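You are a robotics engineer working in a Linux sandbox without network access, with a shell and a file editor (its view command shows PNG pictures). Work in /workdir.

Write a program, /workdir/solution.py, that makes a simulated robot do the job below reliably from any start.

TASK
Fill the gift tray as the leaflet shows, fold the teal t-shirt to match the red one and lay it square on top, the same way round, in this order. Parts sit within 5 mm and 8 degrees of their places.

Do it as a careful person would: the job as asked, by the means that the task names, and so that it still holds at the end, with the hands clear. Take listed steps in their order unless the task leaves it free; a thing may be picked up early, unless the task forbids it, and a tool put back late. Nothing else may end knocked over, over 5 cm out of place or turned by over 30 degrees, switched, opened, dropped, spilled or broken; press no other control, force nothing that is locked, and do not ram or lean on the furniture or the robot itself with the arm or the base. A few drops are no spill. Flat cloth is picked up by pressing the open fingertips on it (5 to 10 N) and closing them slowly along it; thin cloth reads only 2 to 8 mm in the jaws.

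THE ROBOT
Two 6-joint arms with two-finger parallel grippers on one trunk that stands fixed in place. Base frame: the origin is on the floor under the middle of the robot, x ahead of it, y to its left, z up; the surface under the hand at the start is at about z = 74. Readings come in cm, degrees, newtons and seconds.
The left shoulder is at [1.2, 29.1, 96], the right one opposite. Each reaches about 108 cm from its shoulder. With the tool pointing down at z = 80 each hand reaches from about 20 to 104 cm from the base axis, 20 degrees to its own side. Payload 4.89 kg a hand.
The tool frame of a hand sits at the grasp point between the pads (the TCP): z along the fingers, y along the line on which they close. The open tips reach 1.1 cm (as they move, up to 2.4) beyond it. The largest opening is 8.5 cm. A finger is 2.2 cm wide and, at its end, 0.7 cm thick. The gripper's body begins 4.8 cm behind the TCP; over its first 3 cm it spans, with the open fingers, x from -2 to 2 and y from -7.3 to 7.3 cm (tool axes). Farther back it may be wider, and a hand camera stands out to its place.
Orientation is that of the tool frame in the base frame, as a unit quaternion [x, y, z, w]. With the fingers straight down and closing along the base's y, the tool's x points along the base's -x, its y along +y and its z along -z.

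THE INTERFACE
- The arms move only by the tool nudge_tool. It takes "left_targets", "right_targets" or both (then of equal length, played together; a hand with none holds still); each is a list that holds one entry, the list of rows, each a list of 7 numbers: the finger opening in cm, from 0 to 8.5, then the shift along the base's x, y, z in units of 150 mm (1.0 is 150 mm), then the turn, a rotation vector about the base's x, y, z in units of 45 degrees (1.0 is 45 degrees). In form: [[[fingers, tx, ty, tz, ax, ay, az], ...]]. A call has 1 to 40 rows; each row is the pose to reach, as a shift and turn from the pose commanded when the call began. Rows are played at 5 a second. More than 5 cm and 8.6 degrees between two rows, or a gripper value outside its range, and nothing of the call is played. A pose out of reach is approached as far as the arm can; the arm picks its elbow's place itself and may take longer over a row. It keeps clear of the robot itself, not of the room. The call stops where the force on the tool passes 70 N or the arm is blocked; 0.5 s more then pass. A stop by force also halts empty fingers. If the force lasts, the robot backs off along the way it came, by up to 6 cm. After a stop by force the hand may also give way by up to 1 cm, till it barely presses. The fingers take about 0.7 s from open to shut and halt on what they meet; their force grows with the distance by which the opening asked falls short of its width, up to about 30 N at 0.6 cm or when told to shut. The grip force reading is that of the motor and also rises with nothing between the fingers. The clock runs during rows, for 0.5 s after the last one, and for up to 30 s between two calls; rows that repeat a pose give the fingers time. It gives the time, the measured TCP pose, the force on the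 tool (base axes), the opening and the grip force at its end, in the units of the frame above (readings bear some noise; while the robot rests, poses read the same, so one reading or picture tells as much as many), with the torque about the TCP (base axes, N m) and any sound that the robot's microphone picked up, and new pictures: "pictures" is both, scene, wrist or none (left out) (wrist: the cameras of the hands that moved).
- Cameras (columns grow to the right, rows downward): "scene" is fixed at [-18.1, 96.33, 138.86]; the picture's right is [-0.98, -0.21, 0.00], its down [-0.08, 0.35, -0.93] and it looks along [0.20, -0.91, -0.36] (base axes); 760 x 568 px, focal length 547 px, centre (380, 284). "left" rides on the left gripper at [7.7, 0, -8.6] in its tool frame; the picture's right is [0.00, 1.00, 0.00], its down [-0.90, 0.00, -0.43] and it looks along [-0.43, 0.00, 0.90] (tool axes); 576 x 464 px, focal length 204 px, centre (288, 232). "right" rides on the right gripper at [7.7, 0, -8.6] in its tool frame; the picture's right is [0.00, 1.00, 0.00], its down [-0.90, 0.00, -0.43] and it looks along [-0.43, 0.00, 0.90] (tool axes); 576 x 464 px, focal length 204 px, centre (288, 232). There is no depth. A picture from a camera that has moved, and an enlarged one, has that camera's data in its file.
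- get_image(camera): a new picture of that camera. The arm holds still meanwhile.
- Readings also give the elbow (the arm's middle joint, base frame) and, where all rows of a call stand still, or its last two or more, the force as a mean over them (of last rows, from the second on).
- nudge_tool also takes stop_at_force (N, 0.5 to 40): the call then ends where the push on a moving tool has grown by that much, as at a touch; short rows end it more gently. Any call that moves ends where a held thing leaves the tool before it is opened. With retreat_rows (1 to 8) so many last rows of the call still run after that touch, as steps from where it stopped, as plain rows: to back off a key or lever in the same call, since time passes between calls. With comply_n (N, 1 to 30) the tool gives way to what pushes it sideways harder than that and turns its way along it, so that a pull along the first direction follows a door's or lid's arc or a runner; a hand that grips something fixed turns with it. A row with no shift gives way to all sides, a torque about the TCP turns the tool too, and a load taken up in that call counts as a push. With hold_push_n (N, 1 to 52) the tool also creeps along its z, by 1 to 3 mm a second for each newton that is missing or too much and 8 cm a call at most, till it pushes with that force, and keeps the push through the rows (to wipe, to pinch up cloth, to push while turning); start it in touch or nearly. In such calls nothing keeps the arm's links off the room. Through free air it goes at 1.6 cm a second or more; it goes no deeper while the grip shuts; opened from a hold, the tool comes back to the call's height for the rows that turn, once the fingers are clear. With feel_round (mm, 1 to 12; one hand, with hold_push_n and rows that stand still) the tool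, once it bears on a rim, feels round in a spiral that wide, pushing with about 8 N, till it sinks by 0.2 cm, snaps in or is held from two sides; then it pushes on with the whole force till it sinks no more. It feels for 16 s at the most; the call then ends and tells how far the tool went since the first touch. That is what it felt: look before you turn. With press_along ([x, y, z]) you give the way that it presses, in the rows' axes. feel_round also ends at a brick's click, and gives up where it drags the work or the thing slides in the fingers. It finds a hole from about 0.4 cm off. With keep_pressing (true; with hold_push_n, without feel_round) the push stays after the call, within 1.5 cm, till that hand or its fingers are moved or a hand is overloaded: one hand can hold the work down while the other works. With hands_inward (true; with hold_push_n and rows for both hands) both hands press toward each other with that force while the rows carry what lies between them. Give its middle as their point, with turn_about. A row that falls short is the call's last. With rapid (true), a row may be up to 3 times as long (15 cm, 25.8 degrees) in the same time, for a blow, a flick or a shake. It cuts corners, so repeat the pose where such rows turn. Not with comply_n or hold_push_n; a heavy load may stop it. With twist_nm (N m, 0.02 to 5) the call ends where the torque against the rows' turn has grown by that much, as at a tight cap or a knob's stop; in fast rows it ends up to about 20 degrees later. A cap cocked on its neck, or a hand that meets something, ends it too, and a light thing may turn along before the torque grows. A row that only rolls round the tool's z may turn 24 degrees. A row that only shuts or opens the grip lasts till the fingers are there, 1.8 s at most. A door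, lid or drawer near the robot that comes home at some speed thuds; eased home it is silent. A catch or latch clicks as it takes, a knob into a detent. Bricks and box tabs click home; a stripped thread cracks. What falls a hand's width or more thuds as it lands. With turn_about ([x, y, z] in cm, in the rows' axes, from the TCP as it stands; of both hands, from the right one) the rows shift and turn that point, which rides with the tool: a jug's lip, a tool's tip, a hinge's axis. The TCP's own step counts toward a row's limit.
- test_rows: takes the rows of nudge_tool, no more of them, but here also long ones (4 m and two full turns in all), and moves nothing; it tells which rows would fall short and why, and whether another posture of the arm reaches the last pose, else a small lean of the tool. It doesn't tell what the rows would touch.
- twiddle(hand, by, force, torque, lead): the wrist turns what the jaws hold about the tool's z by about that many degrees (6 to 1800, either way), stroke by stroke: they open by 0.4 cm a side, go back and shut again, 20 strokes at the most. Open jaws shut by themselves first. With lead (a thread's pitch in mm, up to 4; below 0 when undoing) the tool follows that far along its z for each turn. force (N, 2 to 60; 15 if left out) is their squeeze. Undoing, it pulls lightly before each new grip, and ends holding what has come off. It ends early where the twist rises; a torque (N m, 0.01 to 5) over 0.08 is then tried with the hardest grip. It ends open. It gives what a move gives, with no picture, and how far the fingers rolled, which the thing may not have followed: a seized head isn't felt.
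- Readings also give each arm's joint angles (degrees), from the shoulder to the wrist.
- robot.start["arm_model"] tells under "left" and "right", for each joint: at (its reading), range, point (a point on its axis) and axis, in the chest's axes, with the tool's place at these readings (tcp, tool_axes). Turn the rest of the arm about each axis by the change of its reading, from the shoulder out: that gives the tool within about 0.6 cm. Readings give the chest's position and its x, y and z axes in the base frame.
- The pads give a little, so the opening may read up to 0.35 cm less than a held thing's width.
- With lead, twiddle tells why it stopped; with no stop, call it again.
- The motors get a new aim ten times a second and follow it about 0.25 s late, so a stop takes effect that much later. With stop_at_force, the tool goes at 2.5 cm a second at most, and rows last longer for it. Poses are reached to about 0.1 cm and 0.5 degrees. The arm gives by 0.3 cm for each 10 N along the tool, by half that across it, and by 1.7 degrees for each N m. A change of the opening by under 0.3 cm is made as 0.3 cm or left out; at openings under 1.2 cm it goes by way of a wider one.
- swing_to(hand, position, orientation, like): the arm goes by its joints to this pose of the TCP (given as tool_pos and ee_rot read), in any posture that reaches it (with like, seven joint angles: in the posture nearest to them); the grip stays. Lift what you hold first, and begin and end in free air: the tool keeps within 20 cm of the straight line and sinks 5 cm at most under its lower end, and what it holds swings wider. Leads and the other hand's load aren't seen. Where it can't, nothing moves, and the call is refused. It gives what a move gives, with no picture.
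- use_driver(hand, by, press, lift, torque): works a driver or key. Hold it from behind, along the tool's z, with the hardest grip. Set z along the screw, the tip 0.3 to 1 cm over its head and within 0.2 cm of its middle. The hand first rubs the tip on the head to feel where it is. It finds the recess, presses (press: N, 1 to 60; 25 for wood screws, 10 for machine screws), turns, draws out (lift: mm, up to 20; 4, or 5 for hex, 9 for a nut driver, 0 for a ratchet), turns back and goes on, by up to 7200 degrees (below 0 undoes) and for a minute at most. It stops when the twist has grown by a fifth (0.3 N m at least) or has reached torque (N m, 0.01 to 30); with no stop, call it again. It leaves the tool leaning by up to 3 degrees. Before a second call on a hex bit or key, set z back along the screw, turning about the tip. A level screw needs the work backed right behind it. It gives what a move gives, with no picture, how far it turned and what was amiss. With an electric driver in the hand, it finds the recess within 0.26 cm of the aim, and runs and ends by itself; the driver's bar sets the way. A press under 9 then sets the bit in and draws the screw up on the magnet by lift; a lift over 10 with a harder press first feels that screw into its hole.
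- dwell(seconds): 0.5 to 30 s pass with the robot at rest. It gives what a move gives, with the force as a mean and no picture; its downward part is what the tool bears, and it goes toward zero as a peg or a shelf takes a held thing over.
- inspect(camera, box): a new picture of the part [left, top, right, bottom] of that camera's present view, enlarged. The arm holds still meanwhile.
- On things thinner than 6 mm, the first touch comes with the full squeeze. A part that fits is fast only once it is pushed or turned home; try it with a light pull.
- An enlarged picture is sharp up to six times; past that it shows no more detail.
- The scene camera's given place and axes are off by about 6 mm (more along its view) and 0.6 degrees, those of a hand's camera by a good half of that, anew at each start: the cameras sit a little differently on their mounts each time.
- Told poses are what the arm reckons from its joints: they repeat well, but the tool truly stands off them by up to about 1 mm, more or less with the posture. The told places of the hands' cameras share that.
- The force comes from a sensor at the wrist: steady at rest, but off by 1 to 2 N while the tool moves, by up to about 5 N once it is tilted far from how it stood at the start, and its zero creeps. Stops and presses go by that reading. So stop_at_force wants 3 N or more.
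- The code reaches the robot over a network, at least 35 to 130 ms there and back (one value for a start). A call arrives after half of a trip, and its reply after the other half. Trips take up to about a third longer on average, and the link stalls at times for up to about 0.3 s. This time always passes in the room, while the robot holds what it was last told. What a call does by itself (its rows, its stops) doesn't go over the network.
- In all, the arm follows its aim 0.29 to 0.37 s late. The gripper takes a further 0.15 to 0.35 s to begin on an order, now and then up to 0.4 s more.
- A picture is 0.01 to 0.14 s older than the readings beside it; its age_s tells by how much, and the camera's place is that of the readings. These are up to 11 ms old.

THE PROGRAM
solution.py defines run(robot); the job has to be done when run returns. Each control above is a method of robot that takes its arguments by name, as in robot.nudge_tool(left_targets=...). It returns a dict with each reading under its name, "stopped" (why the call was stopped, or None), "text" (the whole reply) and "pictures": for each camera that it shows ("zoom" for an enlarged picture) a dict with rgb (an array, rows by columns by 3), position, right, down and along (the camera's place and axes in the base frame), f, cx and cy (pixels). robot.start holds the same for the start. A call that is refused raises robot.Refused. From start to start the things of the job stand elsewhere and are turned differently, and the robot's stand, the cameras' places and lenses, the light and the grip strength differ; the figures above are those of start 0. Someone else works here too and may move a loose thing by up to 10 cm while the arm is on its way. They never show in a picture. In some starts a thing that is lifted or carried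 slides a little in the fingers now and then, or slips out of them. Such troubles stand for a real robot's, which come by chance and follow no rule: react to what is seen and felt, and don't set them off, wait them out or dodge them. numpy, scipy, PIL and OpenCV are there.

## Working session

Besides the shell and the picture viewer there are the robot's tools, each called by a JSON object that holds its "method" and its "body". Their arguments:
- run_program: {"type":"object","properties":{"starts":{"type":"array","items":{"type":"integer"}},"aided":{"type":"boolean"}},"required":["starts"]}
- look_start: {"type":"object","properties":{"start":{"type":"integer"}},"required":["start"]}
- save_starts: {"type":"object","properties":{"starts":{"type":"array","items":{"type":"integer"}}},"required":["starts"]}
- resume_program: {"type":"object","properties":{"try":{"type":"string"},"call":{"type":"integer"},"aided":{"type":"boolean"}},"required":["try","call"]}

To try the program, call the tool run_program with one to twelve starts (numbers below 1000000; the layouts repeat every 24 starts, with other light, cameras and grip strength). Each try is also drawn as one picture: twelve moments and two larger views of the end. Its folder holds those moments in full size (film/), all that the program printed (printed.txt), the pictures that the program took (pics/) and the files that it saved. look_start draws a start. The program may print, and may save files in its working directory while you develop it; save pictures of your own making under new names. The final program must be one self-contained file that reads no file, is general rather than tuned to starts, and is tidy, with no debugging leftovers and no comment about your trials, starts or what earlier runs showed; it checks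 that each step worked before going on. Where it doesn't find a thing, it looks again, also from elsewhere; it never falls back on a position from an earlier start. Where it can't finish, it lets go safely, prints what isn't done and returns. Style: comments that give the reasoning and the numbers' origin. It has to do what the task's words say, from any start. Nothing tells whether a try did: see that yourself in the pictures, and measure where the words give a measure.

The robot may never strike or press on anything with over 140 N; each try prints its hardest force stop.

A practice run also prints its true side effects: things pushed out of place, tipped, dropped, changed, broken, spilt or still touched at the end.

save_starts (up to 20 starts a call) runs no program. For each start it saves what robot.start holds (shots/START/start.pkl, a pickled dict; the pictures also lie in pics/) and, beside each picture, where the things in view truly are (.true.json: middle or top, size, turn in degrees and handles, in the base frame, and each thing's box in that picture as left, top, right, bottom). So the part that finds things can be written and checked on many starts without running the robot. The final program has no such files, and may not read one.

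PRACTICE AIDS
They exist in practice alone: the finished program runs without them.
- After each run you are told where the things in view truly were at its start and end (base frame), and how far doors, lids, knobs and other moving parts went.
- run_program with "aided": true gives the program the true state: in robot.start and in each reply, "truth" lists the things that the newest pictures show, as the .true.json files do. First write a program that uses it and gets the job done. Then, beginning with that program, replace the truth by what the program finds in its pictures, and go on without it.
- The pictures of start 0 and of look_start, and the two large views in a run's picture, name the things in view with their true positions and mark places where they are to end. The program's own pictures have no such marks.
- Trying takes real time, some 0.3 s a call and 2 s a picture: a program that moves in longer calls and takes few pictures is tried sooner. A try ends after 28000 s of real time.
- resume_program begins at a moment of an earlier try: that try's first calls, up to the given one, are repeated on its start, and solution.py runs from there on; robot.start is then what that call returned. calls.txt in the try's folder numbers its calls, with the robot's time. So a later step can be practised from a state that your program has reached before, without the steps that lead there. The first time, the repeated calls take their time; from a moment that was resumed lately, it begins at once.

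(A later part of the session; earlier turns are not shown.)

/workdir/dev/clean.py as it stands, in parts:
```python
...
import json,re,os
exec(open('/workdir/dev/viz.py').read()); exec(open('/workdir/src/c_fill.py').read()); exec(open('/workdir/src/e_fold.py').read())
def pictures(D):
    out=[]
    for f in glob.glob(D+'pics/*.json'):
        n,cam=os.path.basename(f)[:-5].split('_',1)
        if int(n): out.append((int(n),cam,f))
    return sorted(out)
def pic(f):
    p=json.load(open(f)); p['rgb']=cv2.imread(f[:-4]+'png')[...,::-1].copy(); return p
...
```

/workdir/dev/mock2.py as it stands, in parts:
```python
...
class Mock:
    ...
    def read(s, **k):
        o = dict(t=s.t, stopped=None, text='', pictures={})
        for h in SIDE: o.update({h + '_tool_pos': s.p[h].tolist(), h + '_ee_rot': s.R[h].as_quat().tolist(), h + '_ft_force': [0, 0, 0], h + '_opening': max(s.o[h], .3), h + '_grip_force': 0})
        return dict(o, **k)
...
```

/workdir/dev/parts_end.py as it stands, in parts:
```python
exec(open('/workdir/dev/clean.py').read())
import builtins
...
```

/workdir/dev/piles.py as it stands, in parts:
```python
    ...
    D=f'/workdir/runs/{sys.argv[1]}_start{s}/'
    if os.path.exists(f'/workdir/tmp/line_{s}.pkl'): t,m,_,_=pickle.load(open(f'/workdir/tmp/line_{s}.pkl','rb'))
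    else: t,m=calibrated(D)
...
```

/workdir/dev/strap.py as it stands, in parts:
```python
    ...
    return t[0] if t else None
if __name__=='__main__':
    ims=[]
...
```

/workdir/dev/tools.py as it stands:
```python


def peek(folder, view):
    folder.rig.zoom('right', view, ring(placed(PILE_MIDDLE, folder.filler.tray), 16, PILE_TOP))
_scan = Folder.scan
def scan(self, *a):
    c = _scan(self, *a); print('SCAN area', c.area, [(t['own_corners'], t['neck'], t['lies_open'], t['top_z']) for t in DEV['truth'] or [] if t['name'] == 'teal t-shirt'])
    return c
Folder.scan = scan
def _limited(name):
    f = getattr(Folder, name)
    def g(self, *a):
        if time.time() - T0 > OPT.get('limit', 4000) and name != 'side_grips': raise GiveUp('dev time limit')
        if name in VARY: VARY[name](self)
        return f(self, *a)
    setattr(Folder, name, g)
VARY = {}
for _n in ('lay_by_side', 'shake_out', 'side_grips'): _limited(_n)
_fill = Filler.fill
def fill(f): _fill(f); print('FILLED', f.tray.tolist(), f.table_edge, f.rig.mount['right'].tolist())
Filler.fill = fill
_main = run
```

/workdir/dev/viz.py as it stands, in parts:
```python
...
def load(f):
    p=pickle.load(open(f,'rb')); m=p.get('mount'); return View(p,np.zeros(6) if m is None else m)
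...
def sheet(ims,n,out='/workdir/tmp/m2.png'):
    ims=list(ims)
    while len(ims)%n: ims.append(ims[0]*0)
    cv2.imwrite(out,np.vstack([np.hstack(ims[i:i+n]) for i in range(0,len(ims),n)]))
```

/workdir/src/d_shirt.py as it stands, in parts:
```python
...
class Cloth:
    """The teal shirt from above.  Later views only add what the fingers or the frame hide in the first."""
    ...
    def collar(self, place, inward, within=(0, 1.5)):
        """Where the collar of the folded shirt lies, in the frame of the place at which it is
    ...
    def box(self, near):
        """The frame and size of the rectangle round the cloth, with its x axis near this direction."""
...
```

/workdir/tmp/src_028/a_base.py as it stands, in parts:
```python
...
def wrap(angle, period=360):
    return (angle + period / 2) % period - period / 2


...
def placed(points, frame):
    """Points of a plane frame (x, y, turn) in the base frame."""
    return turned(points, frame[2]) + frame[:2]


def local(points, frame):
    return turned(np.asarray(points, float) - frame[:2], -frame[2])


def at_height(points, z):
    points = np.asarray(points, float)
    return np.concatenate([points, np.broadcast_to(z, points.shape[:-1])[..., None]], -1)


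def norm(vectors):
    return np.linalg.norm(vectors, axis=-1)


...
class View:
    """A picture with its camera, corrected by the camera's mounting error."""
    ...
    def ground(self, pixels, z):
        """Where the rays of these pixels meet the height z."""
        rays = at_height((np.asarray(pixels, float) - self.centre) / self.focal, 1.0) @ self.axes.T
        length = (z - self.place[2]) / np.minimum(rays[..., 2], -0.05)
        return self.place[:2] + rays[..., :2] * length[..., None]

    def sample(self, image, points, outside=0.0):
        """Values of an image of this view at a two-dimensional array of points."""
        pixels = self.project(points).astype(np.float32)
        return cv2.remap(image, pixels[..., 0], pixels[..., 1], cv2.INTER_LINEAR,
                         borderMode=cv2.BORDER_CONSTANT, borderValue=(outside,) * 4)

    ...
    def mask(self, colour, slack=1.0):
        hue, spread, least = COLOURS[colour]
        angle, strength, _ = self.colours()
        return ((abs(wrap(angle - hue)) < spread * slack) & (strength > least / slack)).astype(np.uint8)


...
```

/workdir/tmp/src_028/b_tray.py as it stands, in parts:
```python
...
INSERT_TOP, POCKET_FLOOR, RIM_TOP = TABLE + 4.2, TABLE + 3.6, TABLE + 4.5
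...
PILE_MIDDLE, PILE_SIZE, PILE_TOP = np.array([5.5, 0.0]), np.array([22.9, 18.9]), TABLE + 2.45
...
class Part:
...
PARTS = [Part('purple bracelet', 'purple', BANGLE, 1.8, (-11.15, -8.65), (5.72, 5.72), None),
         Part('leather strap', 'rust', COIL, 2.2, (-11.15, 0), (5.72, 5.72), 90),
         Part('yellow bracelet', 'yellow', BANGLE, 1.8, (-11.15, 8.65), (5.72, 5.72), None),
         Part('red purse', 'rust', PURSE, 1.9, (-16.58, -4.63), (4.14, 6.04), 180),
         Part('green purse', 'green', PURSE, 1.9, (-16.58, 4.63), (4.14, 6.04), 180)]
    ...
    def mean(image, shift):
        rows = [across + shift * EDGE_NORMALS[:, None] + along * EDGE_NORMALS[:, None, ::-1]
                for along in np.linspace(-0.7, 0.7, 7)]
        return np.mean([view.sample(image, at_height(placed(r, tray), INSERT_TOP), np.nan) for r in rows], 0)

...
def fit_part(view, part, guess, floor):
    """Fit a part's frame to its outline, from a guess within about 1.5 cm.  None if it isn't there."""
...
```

View /workdir/runs/028_start104/film.png

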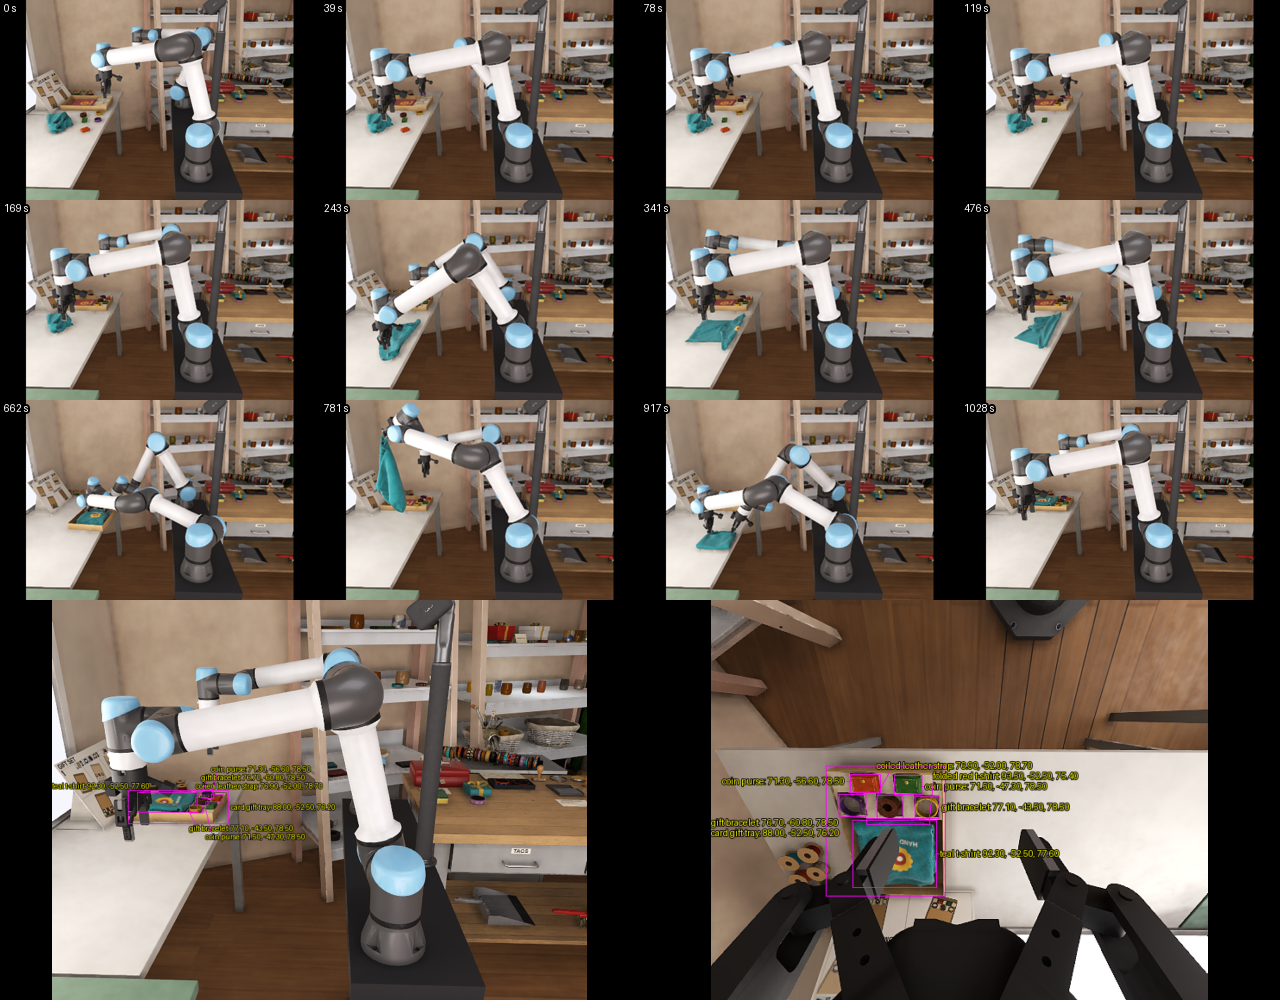

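```bash
cd /workdir; cat > tmp/pe.py <<'EOF'
exec(open('/workdir/dev/clean.py').read())
import builtins
def print(*a): pass
np.set_printoptions(precision=2)
K=pickle.load(open(f'/workdir/tmp/piles_028.pkl','rb')); ims=[]
for s,n,home,why,im,tr,p in K:
    if not home or s not in ('103','106','108','100'): continue
    D=f'/workdir/runs/028_start{s}/'; Z=[(k,View(pic(f),p['mount'])) for k,c,f in pictures(D) if c=='zoom' and k>n]
    builtins.print(s,tr,[k for k,_ in Z])
    for k,v in Z:
        o=[]
        for part in PARTS:
            h=part.home(tr)
            if norm(v.ground(np.array(v.rgb.shape[1::-1])/2,POCKET_FLOOR+2)-h[:2])<2:
                f=fit_part(v,part,h[:2],POCKET_FLOOR)
                o.append((part.name,None if f is None else (local(f[:2],tr)-part.pocket,round(wrap(f[2]-h[2]),1))))
        builtins.print('  ',k,o)
    ims+= [cv2.putText(cv2.resize(v.rgb[...,::-1],(250,200)),f'{s}@{k}',(3,16),0,.6,(255,255,255),2) for k,v in Z[-5:]]
sheet(ims,5)
EOF
python3 tmp/pe.py; tail -40 runs/028_start103/calls.txt | cut -c1-150
```

```text
100 [ 82.81 -57.28  -1.36] [713, 716, 719, 722, 725]
   713 [('purple bracelet', (array([-0.08,  0.15]), np.float64(-11.2)))]
   716 [('leather strap', (array([-0.07,  0.14]), np.float64(5.0)))]
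   719 [('yellow bracelet', (array([-0.1 ,  0.13]), np.float64(-73.7)))]
   722 [('red purse', (array([-0.01,  0.22]), np.float64(0.1)))]
   725 [('green purse', (array([-0.03,  0.14]), np.float64(0.0)))]
103 [ 88.51 -57.82  -0.88] [517, 520, 523, 526, 529, 532, 545, 548, 551, 554]
   517 [('purple bracelet', (array([-0.17,  0.1 ]), np.float64(-169.1)))]
   520 [('leather strap', (array([-0.01,  0.07]), np.float64(1.1)))]
   523 [('yellow bracelet', None)]
   526 []
   529 [('yellow bracelet', (array([0.05, 0.09]), np.float64(16.0)))]
   532 [('yellow bracelet', (array([-0.1 ,  0.08]), np.float64(3.6)))]
   545 [('leather strap', (array([0.09, 0.11]), np.float64(1.7)))]
   548 [('yellow bracelet', (array([-0.03,  0.04]), np.float64(-0.3)))]
   551 [('red purse', (array([-0.05,  0.13]), np.float64(-0.3)))]
   554 [('green purse', (array([-0.12,  0.1 ]), np.float64(-0.1)))]
106 [ 88.17 -53.    -1.44] [383, 386, 389, 392, 395]
   383 [('purple bracelet', (array([-0.06,  0.05]), np.float64(-65.5)))]
   386 [('leather strap', (array([-0.35, -0.23]), np.float64(2.1)))]
   389 [('yellow bracelet', (array([-0.02,  0.04]), np.float64(-144.1)))]
   392 [('red purse', (array([-0.07,  0.08]), np.float64(0.9)))]
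   395 [('green purse', (array([-0.04,  0.11]), np.float64(0.2)))]
108 [ 82.87 -62.43  -2.56] [773, 776, 779, 782, 785]
   773 [('purple bracelet', (array([-0.26,  0.35]), np.float64(-26.9)))]
   776 [('leather strap', (array([-0.01,  0.18]), np.float64(1.6)))]
   779 [('yellow bracelet', (array([0.02, 0.21]), np.float64(-162.8)))]
   782 [('red purse', (array([-0.13,  0.24]), np.float64(0.2)))]
   785 [('green purse', (array([-0.09,  0.21]), np.float64(0.1)))]
466 841.5 s get_image
467 841.7 s inspect
468 843.5 s nudge_tool
469 843.6 s get_image
470 843.7 s inspect
471 846.6 s nudge_tool
472 846.8 s get_image
473 846.9 s inspect
474 850.0 s nudge_tool
475 850.1 s get_image
476 850.2 s inspect
477 852.6 s nudge_tool
478 852.7 s get_image
479 852.9 s inspect
480 854.9 s nudge_tool
481 855.0 s get_image
482 857.4 s nudge_tool
483 859.7 s nudge_tool
484 861.5 s nudge_tool
485 861.6 s get_image
486 863.0 s nudge_tool
487 865.4 s nudge_tool
488 867.5 s nudge_tool
489 869.8 s nudge_tool
490 870.0 s get_image
491 870.1 s inspect
492 872.2 s nudge_tool
493 872.3 s get_image
494 872.4 s inspect
495 874.6 s nudge_tool
496 874.7 s get_image
497 874.9 s inspect
498 876.9 s nudge_tool
499 877.0 s get_image
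500 877.1 s inspect
501 878.5 s nudge_tool
502 880.7 s nudge_tool
503 882.8 s nudge_tool
504 884.4 s nudge_tool
505 886.0 s nudge_tool
```

View /workdir/tmp/m2.png

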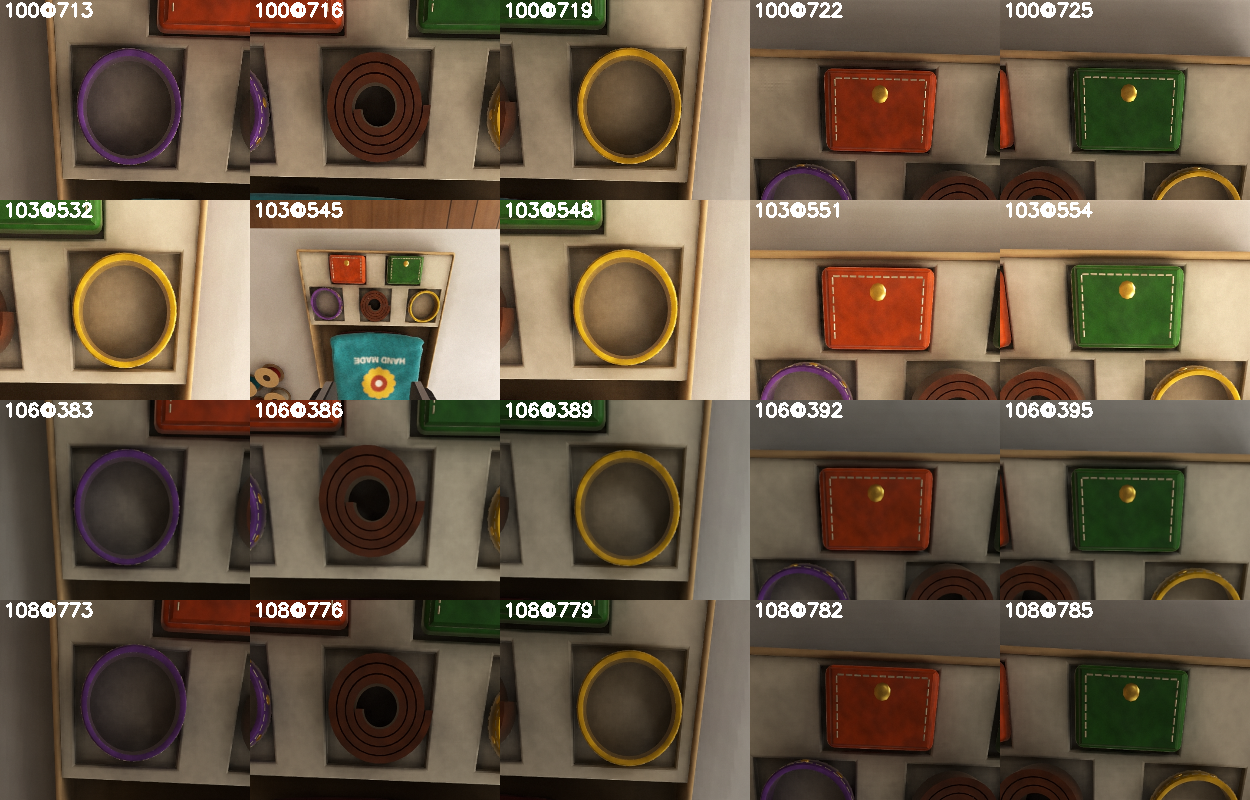

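```bash
cd /workdir; cat > tmp/v101.py <<'EOF'
exec(open('/workdir/dev/viz.py').read())
def drawV(P,label='',S=5,X=(56,112),Y=(-34,34),z=74.4):
    V=[View(p,p['mount']) for p in P]; G=at_height(np.stack(np.meshgrid(np.arange(X[1],X[0],-1/S),np.arange(Y[1],Y[0],-1/S),indexing='ij'),-1),z)
    ims=np.array([v.sample(v.rgb,G) for v in V]); ok=np.array([v.sample(v.mask('teal')*255,G)>127 for v in V])*1000+(ims.sum(-1)>120)*100-np.arange(len(V))[:,None,None]
    im=np.take_along_axis(ims,ok.argmax(0)[None,...,None],0)[0][...,::-1].copy()
    im=np.clip(im*(200/np.percentile(im,80)),0,255).astype(np.uint8)
    cv2.putText(im,label,(3,13),0,.45,(0,0,0),3); cv2.putText(im,label,(3,13),0,.45,(255,255,255),1); return im
if __name__=='__main__':
    s,lo,hi=map(int,sys.argv[1:4])
    t,m,edge,keep=pickle.load(open(f'/workdir/tmp/line_{s}.pkl','rb'))
    sheet([drawV(P,f'{n} {txt[:34]}',X=(edge-3,edge+48)) for n,txt,P in keep if lo<=n<=hi],4)
EOF
python3 tmp/v101.py 101 855 1119
python3 - <<'EOF'
exec(open('/workdir/dev/clean.py').read())
K=pickle.load(open(f'/workdir/tmp/piles_028.pkl','rb'))
s,n,home,why,im,tr,p=[k for k in K if k[0]=='103' and k[2]][0]
ims=[]
for k in (523,529,532,548):
    v=View(pic(f'/workdir/runs/028_start103/pics/{k}_zoom.json'),p['mount']); m=v.mask('yellow')
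    ims.append(np.vstack([cv2.resize(v.rgb[...,::-1],(340,274)),cv2.resize(np.dstack([m*255]*3),(340,274))]))
sheet(ims,4,'/workdir/tmp/m3.png')
EOF
```

```text
(no output)
```

View /workdir/tmp/m2.png

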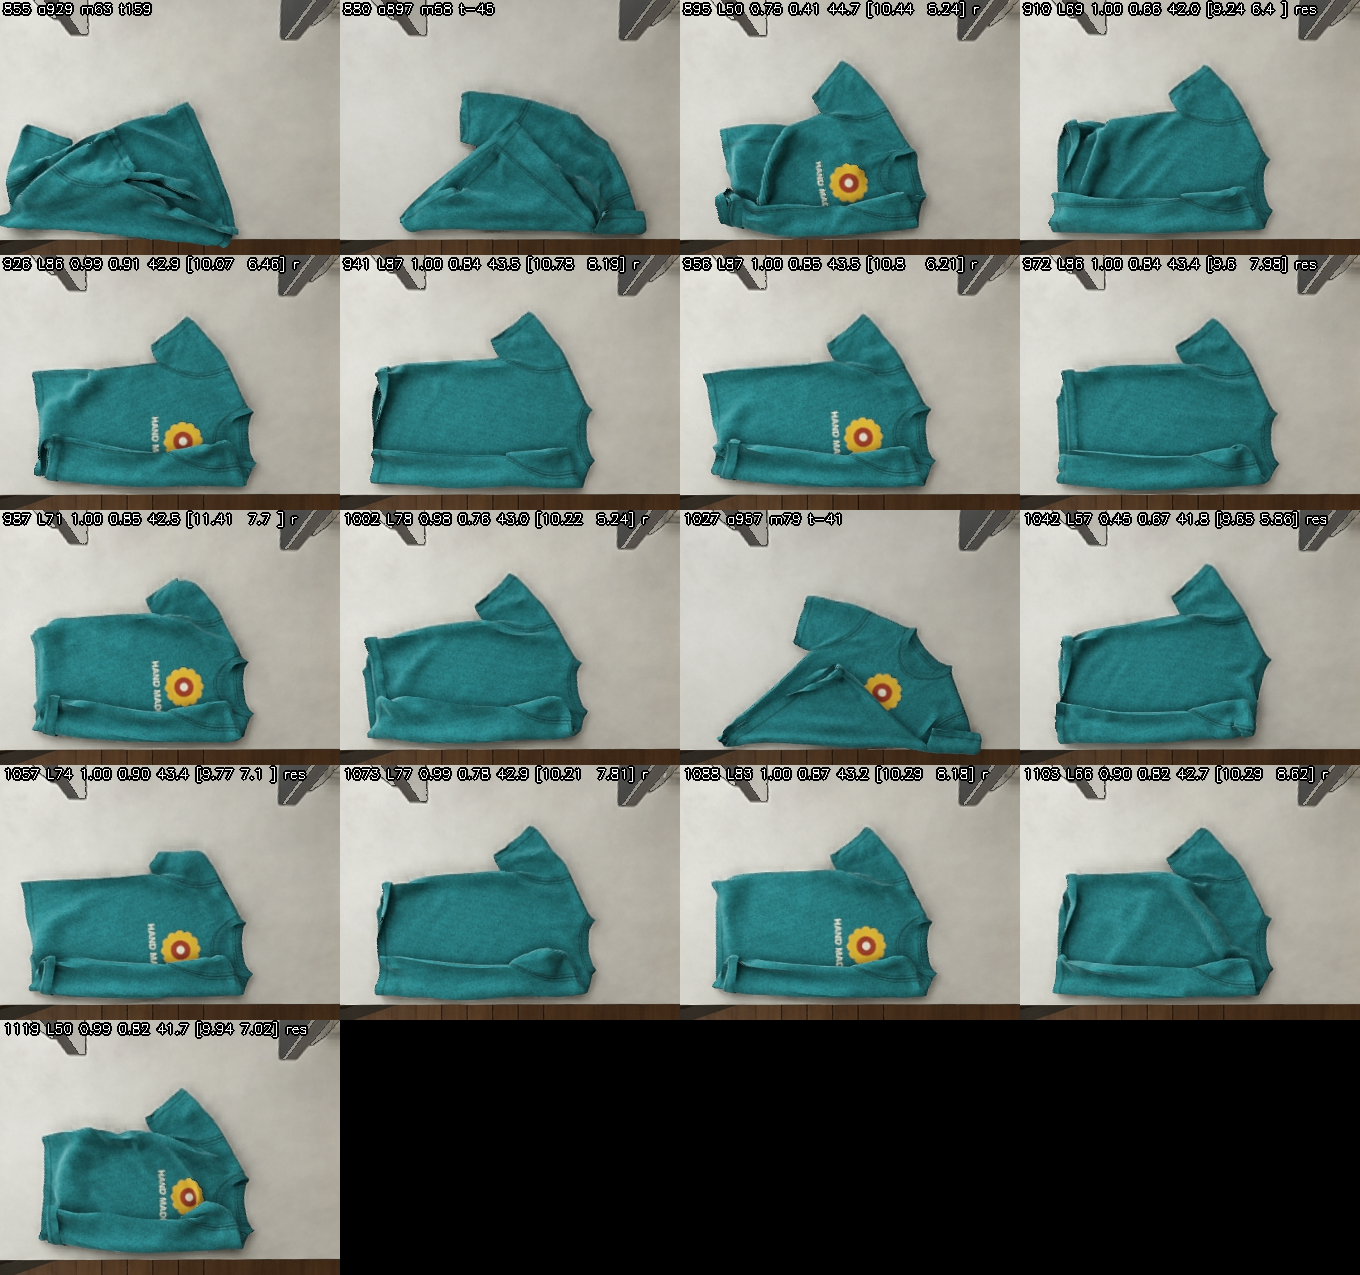

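View /workdir/tmp/m3.png

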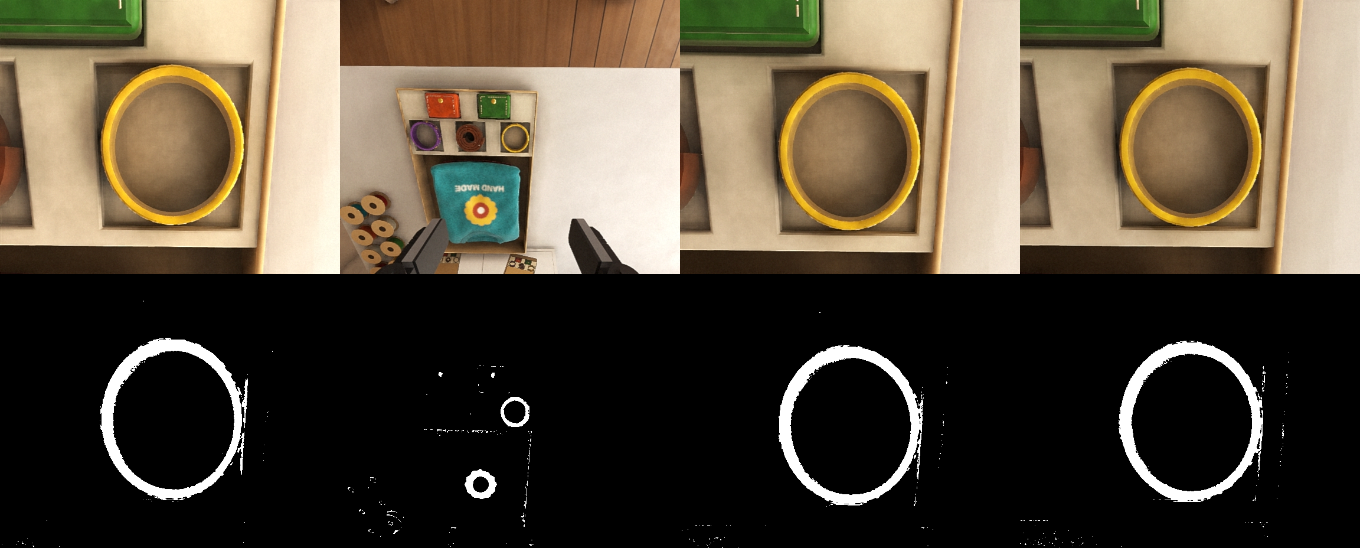

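```bash
cd /workdir; cat > tmp/st.py <<'EOF'
exec(open('/workdir/dev/clean.py').read())
import builtins
def print(*a): pass
np.set_printoptions(precision=2)
K=pickle.load(open(f'/workdir/tmp/piles_028.pkl','rb')); R=[]
for s,n,home,why,im,tr,p in K:
    t,m,edge,keep=pickle.load(open(f'/workdir/tmp/line_{s}.pkl','rb'))
    v=View(p,p['mount']); c=Cloth([v],PILE_TOP+2); fr=np.array([*placed(PILE_MIDDLE,tr),tr[2]])
    L=c.edge(fr,1,1,[7,0,-8]); Rr=c.edge(fr,1,-1,[7,0,-8]); far=c.edge(fr,0,1,[0,5,-5]).max(); near=c.edge(fr,0,-1,[5,0,-5])
    b,size=c.box(tr[2]); col=c.collar(placed((size[0]/2,0),b),b[2]+180); cy=local(placed((size[0]/2,-col[1]),b),fr)[1]
    prev=[k for k in keep if k[0]<n]
    lay=[k[1] for k in prev if k[1].endswith('OK')][-1]; strip=[k[1] for k in prev if k[1].startswith('strip')][-1]
    if not home:
        builtins.print(s,n,'L',L,'R',Rr,f'far {far:.1f}',near,f'col {cy:.1f} turn {wrap(b[2]-tr[2]):.1f}','|',lay[4:34],'|',strip[:24],[k[1] for k in prev if k[1].startswith('parcel')][-1],why)
    R.append([home,*L,*Rr,far,*near,cy,wrap(b[2]-tr[2])])
R=np.array(R)
for h in (0,1): builtins.print(h,R[R[:,0]==h].mean(0),'\n ',R[R[:,0]==h].std(0))
EOF
python3 tmp/st.py; python3 - <<'EOF'
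import pickle
for s in range(100,112):
    t,m,edge,keep=pickle.load(open(f'/workdir/tmp/line_{s}.pkl','rb'))
    print(s,' | '.join(f'{n}:{x}' for n,x,_ in keep if x[0]=='L' or x.startswith('strip[4') and 'fit 0.[789]') .replace('res ','').replace('print ','p'))
EOF
```

```text
100 499 L [10.75 10.88 10.06] R [-9.   -9.64 -9.69] far 11.2 [-11.42 -11.26 -10.87] col 0.9 turn 3.5 | 1.00 0.91 41.6 [10.54  7.23] r | strip[43.29 19.7 ] 0.92  parcel[22.38 19.7 ] off 
100 692 L [9.78 9.47 9.12] R [-10.72 -10.42  -9.25] far 11.1 [-11.46 -11.68 -11.88] col 0.3 turn -1.9 | 0.87 0.92 43.1 [9.03 6.85] res | strip[43.21 19.11] 0.91  parcel[22.64 19.75] 
101 425 L [9.91 9.69 9.23] R [-10.35 -10.31  -9.52] far 12.3 [-10.68 -10.71 -10.98] col -0.1 turn -0.5 | 0.97 0.99 43.3 [10.5   8.18] r | strip[43.89 19.31] 0.94  parcel[22.7  19.83] step 
101 615 L [11.12 11.2  10.6 ] R [ -9.9  -10.28  -9.68] far 11.4 [-11.24 -11.08 -11.16] col 1.0 turn 1.5 | 0.95 0.98 43.2 [10.21  7.62] r | strip[43.64 19.73] 0.94  parcel[22.37 20.73] size off 
102 354 L [10.27 10.61 10.46] R [-8.73 -9.17 -9.57] far 10.9 [-11.21 -11.27 -11.34] col 1.5 turn -0.2 | 0.88 0.95 42.4 [9.22 7.89] res | strip[42.6  19.43] 0.91  parcel[21.62 19.99] 
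103 496 L [10.03  9.94  9.58] R [-9.25 -9.08 -8.92] far 11.4 [-10.95 -11.37 -11.32] col 0.4 turn 0.4 | 0.93 1.00 43.5 [9.96 8.84] res | strip[43.81 18.84] 0.93  parcel[22.55 18.86] 
104 443 L [10.6  10.18  9.42] R [-9.16 -8.97 -7.92] far 11.8 [-10.95 -10.95 -11.02] col 1.4 turn 1.7 | 0.95 0.86 42.8 [9.04 8.64] res | strip[43.7  18.62] 0.90  parcel[22.32 19.34] area 
104 614 L [ 9.58  9.76 10.16] R [ -9.43 -10.51  -9.36] far 11.5 [-11.59 -11.78 -11.7 ] col 0.0 turn -1.5 | 0.95 0.88 40.9 [10.04  7.45] r | strip[43.41 19.65] 0.91  parcel[23.34 20.25] 
105 305 L [10.09  9.8  10.28] R [-9.92 -9.77 -8.73] far 11.4 [-11.39 -11.53 -11.64] col 0.5 turn -0.4 | 1.00 0.99 43.2 [9.46 7.31] res | strip[44.05 19.68] 0.90  parcel[22.63 20.07] 
106 362 L [10.68 10.42 10.41] R [-9.57 -9.58 -9.1 ] far 11.7 [-11.34 -11.09 -11.08] col 0.6 turn 0.5 | 0.95 0.96 43.1 [9.72 8.06] res | strip[43.81 19.74] 0.92  parcel[22.67 19.65] 
107 469 L [10.84 10.54 10.22] R [ -9.94 -10.1  -10.51] far 11.4 [-10.6  -10.61 -10.09] col 1.1 turn 1.6 | 0.98 0.99 43.1 [10.3   9.93] r | strip[43.69 20.  ] 0.93  parcel[21.7  20.52] size 
107 670 L [10.25  9.99  9.49] R [-9.   -9.51 -9.26] far 12.2 [-11.56 -11.56 -11.3 ] col 0.0 turn 2.7 | 0.85 0.97 42.3 [9.55 7.79] res | strip[43.08 19.24] 0.92  parcel[22.44 19.61] 
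108 303 L [11.79 11.06  9.37] R [-8.08 -8.88 -8.2 ] far 11.7 [-10.69 -10.45  -9.78] col 3.3 turn 9.2 | 0.95 0.95 42.8 [9.57 7.98] res | strip[43.05 18.93] 0.93  parcel[22.43 19.26] off 
108 508 L [10.61 10.3  10.1 ] R [-10.45 -10.09  -9.44] far 11.8 [-11.03 -11.25 -11.38] col -0.1 turn -2.3 | 0.99 0.99 42.8 [10.45  8.27] r | strip[43.56 20.01] 0.93  parcel[22.36 20.42] size 
108 753 L [9.6  9.53 9.7 ] R [-9.92 -9.77 -9.07] far 11.5 [-10.8  -11.16 -11.06] col 0.2 turn -1.6 | 1.00 0.94 43.4 [9.66 7.28] res | strip[43.73 19.32] 0.94  parcel[22.6  19.69] 
109 273 L [10.12  9.6   9.58] R [-8.88 -9.4  -8.92] far 11.7 [-11.6  -11.59 -11.58] col 0.1 turn 0.5 | 0.92 0.92 42.2 [9.47 7.78] res | strip[43.82 18.65] 0.90  parcel[23.04 18.76] 
110 337 L [10.65 10.17  9.53] R [ -9.86 -10.18  -9.43] far 12.8 [-11.34 -11.16 -10.81] col 0.4 turn 2.1 | 0.96 0.99 42.8 [10.3   9.31] r | strip[43.87 20.2 ] 0.90  parcel[23.31 20.06] 
111 392 L [9.92 9.78 9.37] R [-8.9  -9.51 -8.77] far 11.9 [-10.57 -10.64 -10.71] col 0.4 turn 1.7 | 0.92 1.00 43.0 [9.44 7.97] res | strip[43.56 18.77] 0.93  parcel[22.72 18.99] 
0 [  0.    10.37  10.16   9.82  -9.5   -9.73  -9.19  11.65 -11.14 -11.17 -11.1    0.68   0.93] 
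  [0.   0.55 0.51 0.45 0.67 0.5  0.57 0.44 0.35 0.38 0.51 0.79 2.56]
1 [  1.    10.24  10.09   9.85  -9.25  -9.42  -9.01  11.18 -11.41 -11.56 -11.34   0.29   0.4 ] 
  [0.   0.32 0.36 0.4  0.49 0.44 0.31 0.55 0.36 0.41 0.44 0.42 2.04]
100 193:strip[45.03 24.09] 0.65 fit 0.38 [-0.38  2.47] 1.4 | 289:L51 1.00 0.21 42.1 [10.63  4.52] 0.4 p16.5625 | 306:L48 0.82 0.81 41.3 [ 6.8  12.45] 8.0 p0.0 | 400:strip[48.58 22.94] 0.67 fit 0.18 [-0.28  2.7 ] 0.8 | 441:L59 1.00 0.91 41.6 [10.54  7.23] 0.5 p0.0 OK | 451:strip[43.29 19.7 ] 0.92 fit 0.95 [ 0.19 -0.16] -1.6 | 634:L80 0.87 0.92 43.1 [9.03 6.85] 0.9 p0.0 OK | 644:strip[43.21 19.11] 0.91 fit 0.87 [-0.08  0.73] 1.4
101 214:strip[44.96 22.73] 0.72 fit 0.43 [1.21 2.65] 7.2 | 335:L70 0.61 0.90 41.9 [7.49 8.75] 0.6 p0.0 | 351:L85 0.94 0.99 43.6 [9.05 7.89] 0.4 p46.3125 | 367:L86 0.97 0.99 43.3 [10.5   8.18] 0.5 p0.125 OK | 376:strip[43.89 19.31] 0.94 fit 0.86 [ 0.02 -0.52] 2.9 | 526:strip[49.1  23.76] 0.64 fit 0.46 [-0.82  2.53] -0.2 | 542:L77 1.00 0.82 42.5 [10.48 11.08] 0.6 p49.375 | 558:L80 0.95 0.98 43.2 [10.21  7.62] 0.5 p0.1875 OK | 567:strip[43.64 19.73] 0.94 fit 0.95 [0.05 0.13] 0.1 | 687:strip[45.37 24.03] 0.70 fit 0.46 [0.31 1.86] 8.0 | 743:L88 0.99 0.99 43.8 [9.72 8.75] 0.6 p54.9375 | 758:L70 0.92 1.00 43.2 [10.76  8.15] 0.5 p0.0 OK | 768:strip[44.   22.79] 0.85 fit 0.88 [-0.1   1.25] -0.0 | 775:strip[44.06 22.81] 0.84 fit 0.88 [-0.02  1.16] 0.5 | 779:strip[44.06 22.76] 0.85 fit 0.86 [-0.09  1.11] 0.9 | 895:L50 0.75 0.41 44.7 [10.44  5.24] 1.3 p53.875 | 910:L69 1.00 0.66 42.0 [9.24 6.4 ] 0.2 p0.125 | 926:L86 0.99 0.91 42.9 [10.07  6.46] 0.4 p39.4375 | 941:L87 1.00 0.84 43.5 [10.78  8.19] 0.3 p0.1875 | 956:L87 1.00 0.85 43.5 [10.8   6.21] 0.5 p50.9375 | 972:L86 1.00 0.84 43.4 [9.6  7.98] 0.8 p0.0625 | 987:L71 1.00 0.85 42.5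 [11.41  7.7 ] 0.3 p54.9375 | 1002:L78 0.98 0.76 43.0 [10.22  5.24] 0.7 p0.0625 | 1042:L57 0.45 0.67 41.8 [9.65 5.86] 0.4 p0.0625 | 1057:L74 1.00 0.90 43.4 [9.77 7.1 ] 0.3 p45.8125 | 1073:L77 0.99 0.78 42.9 [10.21  7.81] 0.5 p0.0 | 1088:L83 1.00 0.87 43.2 [10.29  8.18] 0.3 p52.8125 | 1103:L66 0.90 0.82 42.7 [10.29  8.62] 0.4 p0.25 | 1119:L50 0.99 0.82 41.7 [9.94 7.02] 0.8 p42.25
102 212:L60 0.98 0.81 42.5 [11.99  8.36] 0.7 p47.625 | 229:L62 0.83 0.96 42.8 [7.82 7.77] 0.7 p0.0 | 246:L64 0.99 0.90 43.2 [9.35 7.65] 0.6 p44.6875 | 262:L50 0.86 0.33 43.4 [7.96 5.96] 1.0 p0.0 | 279:L50 1.00 0.52 42.0 [9.27 5.14] 0.8 p35.875 | 295:L51 0.88 0.95 42.4 [9.22 7.89] 0.8 p0.0 OK | 305:strip[42.6  19.43] 0.91 fit 0.79 [-0.28  0.23] 2.8
103 197:L48 0.51 0.30 40.3 [2.76 8.47] 0.8 p16.6875 | 224:strip[49.58 23.35] 0.65 fit 0.23 [-0.18  1.95] 0.1 | 268:strip[48.89 23.24] 0.67 fit 0.09 [0.43 2.89] -0.2 | 311:strip[49.36 21.61] 0.68 fit 0.23 [0.13 0.32] 6.6 | 423:L81 0.99 0.93 42.6 [10.15  8.04] 0.6 p12.3125 | 439:L88 0.93 1.00 43.5 [9.96 8.84] 0.5 p0.0 OK | 448:strip[43.81 18.84] 0.93 fit 0.72 [-0.24 -0.73] -3.2
104 328:strip[48.63 23.78] 0.66 fit 0.0 [ 0.  -1.5] -6.0 | 369:L61 0.97 0.54 42.0 [ 6.84 10.96] 0.6 p19.3125 | 385:L58 0.95 0.86 42.8 [9.04 8.64] 0.4 p0.125 OK | 395:strip[43.7  18.62] 0.90 fit 0.73 [-0.14  0.74] 7.4 | 557:L57 0.95 0.88 40.9 [10.04  7.45] 0.3 p0.0 OK | 566:strip[43.41 19.65] 0.91 fit 0.95 [ 0.49 -0.01] -5.7
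105 212:L80 0.80 0.97 42.7 [10.91  9.04] 0.5 p0.0 | 229:L91 1.00 0.96 43.6 [10.11  7.47] 0.5 p42.5 | 245:L82 1.00 0.99 43.2 [9.46 7.31] 0.5 p0.0 OK | 255:strip[44.05 19.68] 0.90 fit 0.96 [0.06 0.48] 0.6
106 208:L49 0.97 0.35 41.4 [7.6  4.01] 1.3 p19.4375 | 269:L56 1.00 0.30 42.8 [9.05 5.97] 0.6 p0.375 | 287:L62 1.00 0.44 41.3 [11.18  3.83] 9.1 p49.5625 | 303:L85 0.95 0.96 43.1 [9.72 8.06] 0.3 p0.0 OK | 313:strip[43.81 19.74] 0.92 fit 0.89 [-0.09  0.53] 0.8
107 208:strip[49.93 24.87] 0.60 fit 0.42 [-0.57  2.56] 0.7 | 411:L88 0.98 0.99 43.1 [10.3   9.93] 0.4 p0.125 OK | 421:strip[43.69 20.  ] 0.93 fit 0.96 [0.44 0.57] 4.1 | 583:L65 0.73 0.94 42.3 [8.6  9.06] 0.5 p0.25 | 598:L91 1.00 0.99 43.5 [9.11 9.39] 0.4 p47.3125 | 614:L79 0.85 0.97 42.3 [9.55 7.79] 0.6 p0.0 OK | 623:strip[43.08 19.24] 0.92 fit 0.8 [0.22 0.37] -2.4
108 192:L53 0.98 0.43 40.6 [14.7   8.63] 0.8 p49.5 | 209:L62 0.99 0.70 42.0 [9.8  8.34] 0.7 p0.0 | 226:L76 1.00 0.79 43.2 [9.51 7.56] 0.4 p40.875 | 243:L72 0.95 0.95 42.8 [9.57 7.98] 0.6 p0.0 OK | 253:strip[43.05 18.93] 0.93 fit 0.85 [-0.22  0.41] 1.4 | 419:L57 1.00 0.89 41.7 [10.29  4.76] 0.4 p0.0 | 435:L95 0.99 0.98 43.3 [9.64 9.21] 0.4 p46.25 | 451:L84 0.99 0.99 42.8 [10.45  8.27] 0.4 p0.0 OK | 460:strip[43.56 20.01] 0.93 fit 0.97 [-0.09 -0.17] 0.4 | 665:L63 0.97 0.29 43.4 [11.46  5.24] 1.1 p0.0625 | 681:L63 0.90 0.95 41.8 [11.17  7.27] 0.6 p54.1875 | 696:L88 1.00 0.94 43.4 [9.66 7.28] 0.6 p0.25 OK | 705:strip[43.73 19.32] 0.94 fit 0.87 [-0.14  0.43] 2.2
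109 212:L73 0.92 0.92 42.2 [9.47 7.78] 0.5 p0.0 OK | 223:strip[43.82 18.65] 0.90 fit 0.87 [-0.   -0.29] -0.8
110 278:L71 0.96 0.99 42.8 [10.3   9.31] 0.4 p0.1875 OK | 288:strip[43.87 20.2 ] 0.90 fit 0.97 [-0.04 -0.23] -0.2
111 235:L54 0.70 1.00 41.1 [8.67 8.7 ] 0.8 p0.0 | 252:L61 0.50 0.92 41.7 [7.76 7.85] 0.5 p55.25 | 268:L50 0.78 0.98 41.6 [8.83 7.08] 0.5 p0.4375 | 285:L71 0.91 0.93 43.2 [9.82 7.46] 0.6 p47.3125 | 301:L76 0.75 0.96 43.3 [9.53 8.2 ] 0.5 p0.0 | 318:L68 0.92 0.87 43.2 [9.15 7.88] 0.6 p45.9375 | 334:L76 0.92 1.00 43.0 [9.44 7.97] 0.6 p0.0 OK | 343:strip[43.56 18.77] 0.93 fit 0.84 [-0.05  0.58] -1.3
```

```bash
cd /workdir; cat final.sh build.sh; cat dev/p9.py; ls runs | tr '\n' ' '
```

```text
#!/bin/sh
cd /workdir; cat src/*.py | grep -v '# DEV' > solution.py; python3 -c "exec(open('solution.py').read())" && echo final built
#!/bin/sh
cd /workdir; cat src/*.py dev/tools.py dev/$1.py dev/harness.py > solution.py; python3 -c "exec(open('solution.py').read())" && echo built
OPT = dict(limit=4700)
_check = Folder.check_pile
def check_pile(self):
    _check(self); print('ACCEPTED', time.time() - T0)
    if time.time() - T0 < 4300: raise Setback('dev forced redo')
Folder.check_pile = check_pile
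def run(robot):
    print('OPT', OPT)
    _main(robot); print('END')
004_start0 005_start3 005_start4 005_start6 006_start0 007_start0 008_start0 010_start11 010_start13 010_start16 010_start2 010_start7 011_start0 011_start12 011_start13 011_start15 011_start19 011_start21 011_start4 011_start9 013_start5 014_start0 015_start0 015_start1 015_start10 015_start11 015_start2 015_start3 015_start4 015_start5 015_start6 015_start7 015_start8 015_start9 016_start9 017_start4 018_start12 018_start13 018_start14 018_start15 018_start16 018_start17 018_start18 018_start19 018_start20 018_start21 018_start22 018_start23 019_start19 020_start19 021_start19 022_start24 022_start25 022_start26 022_start27 022_start28 022_start29 022_start30 022_start31 022_start32 022_start33 022_start34 022_start35 023_start36 023_start37 023_start38 023_start39 023_start40 023_start41 023_start42 023_start43 023_start44 023_start45 023_start46 023_start47 024_start48 024_start49 024_start50 024_start51 024_start52 024_start53 024_start54 024_start55 024_start56 024_start57 024_start58 024_start59 025_start60 025_start61 025_start62 025_start63 025_start64 025_start65 025_start66 025_start67 025_start68 025_start69 025_start70 025_start71 026_start68 027_start49 027_start54 027_start59 027_start64 027_start69 027_start70 028_start100 028_start101 028_start102 028_start103 028_start104 028_start105 028_start106 028_start107 028_start108 028_start109 028_start110 028_start111 
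```

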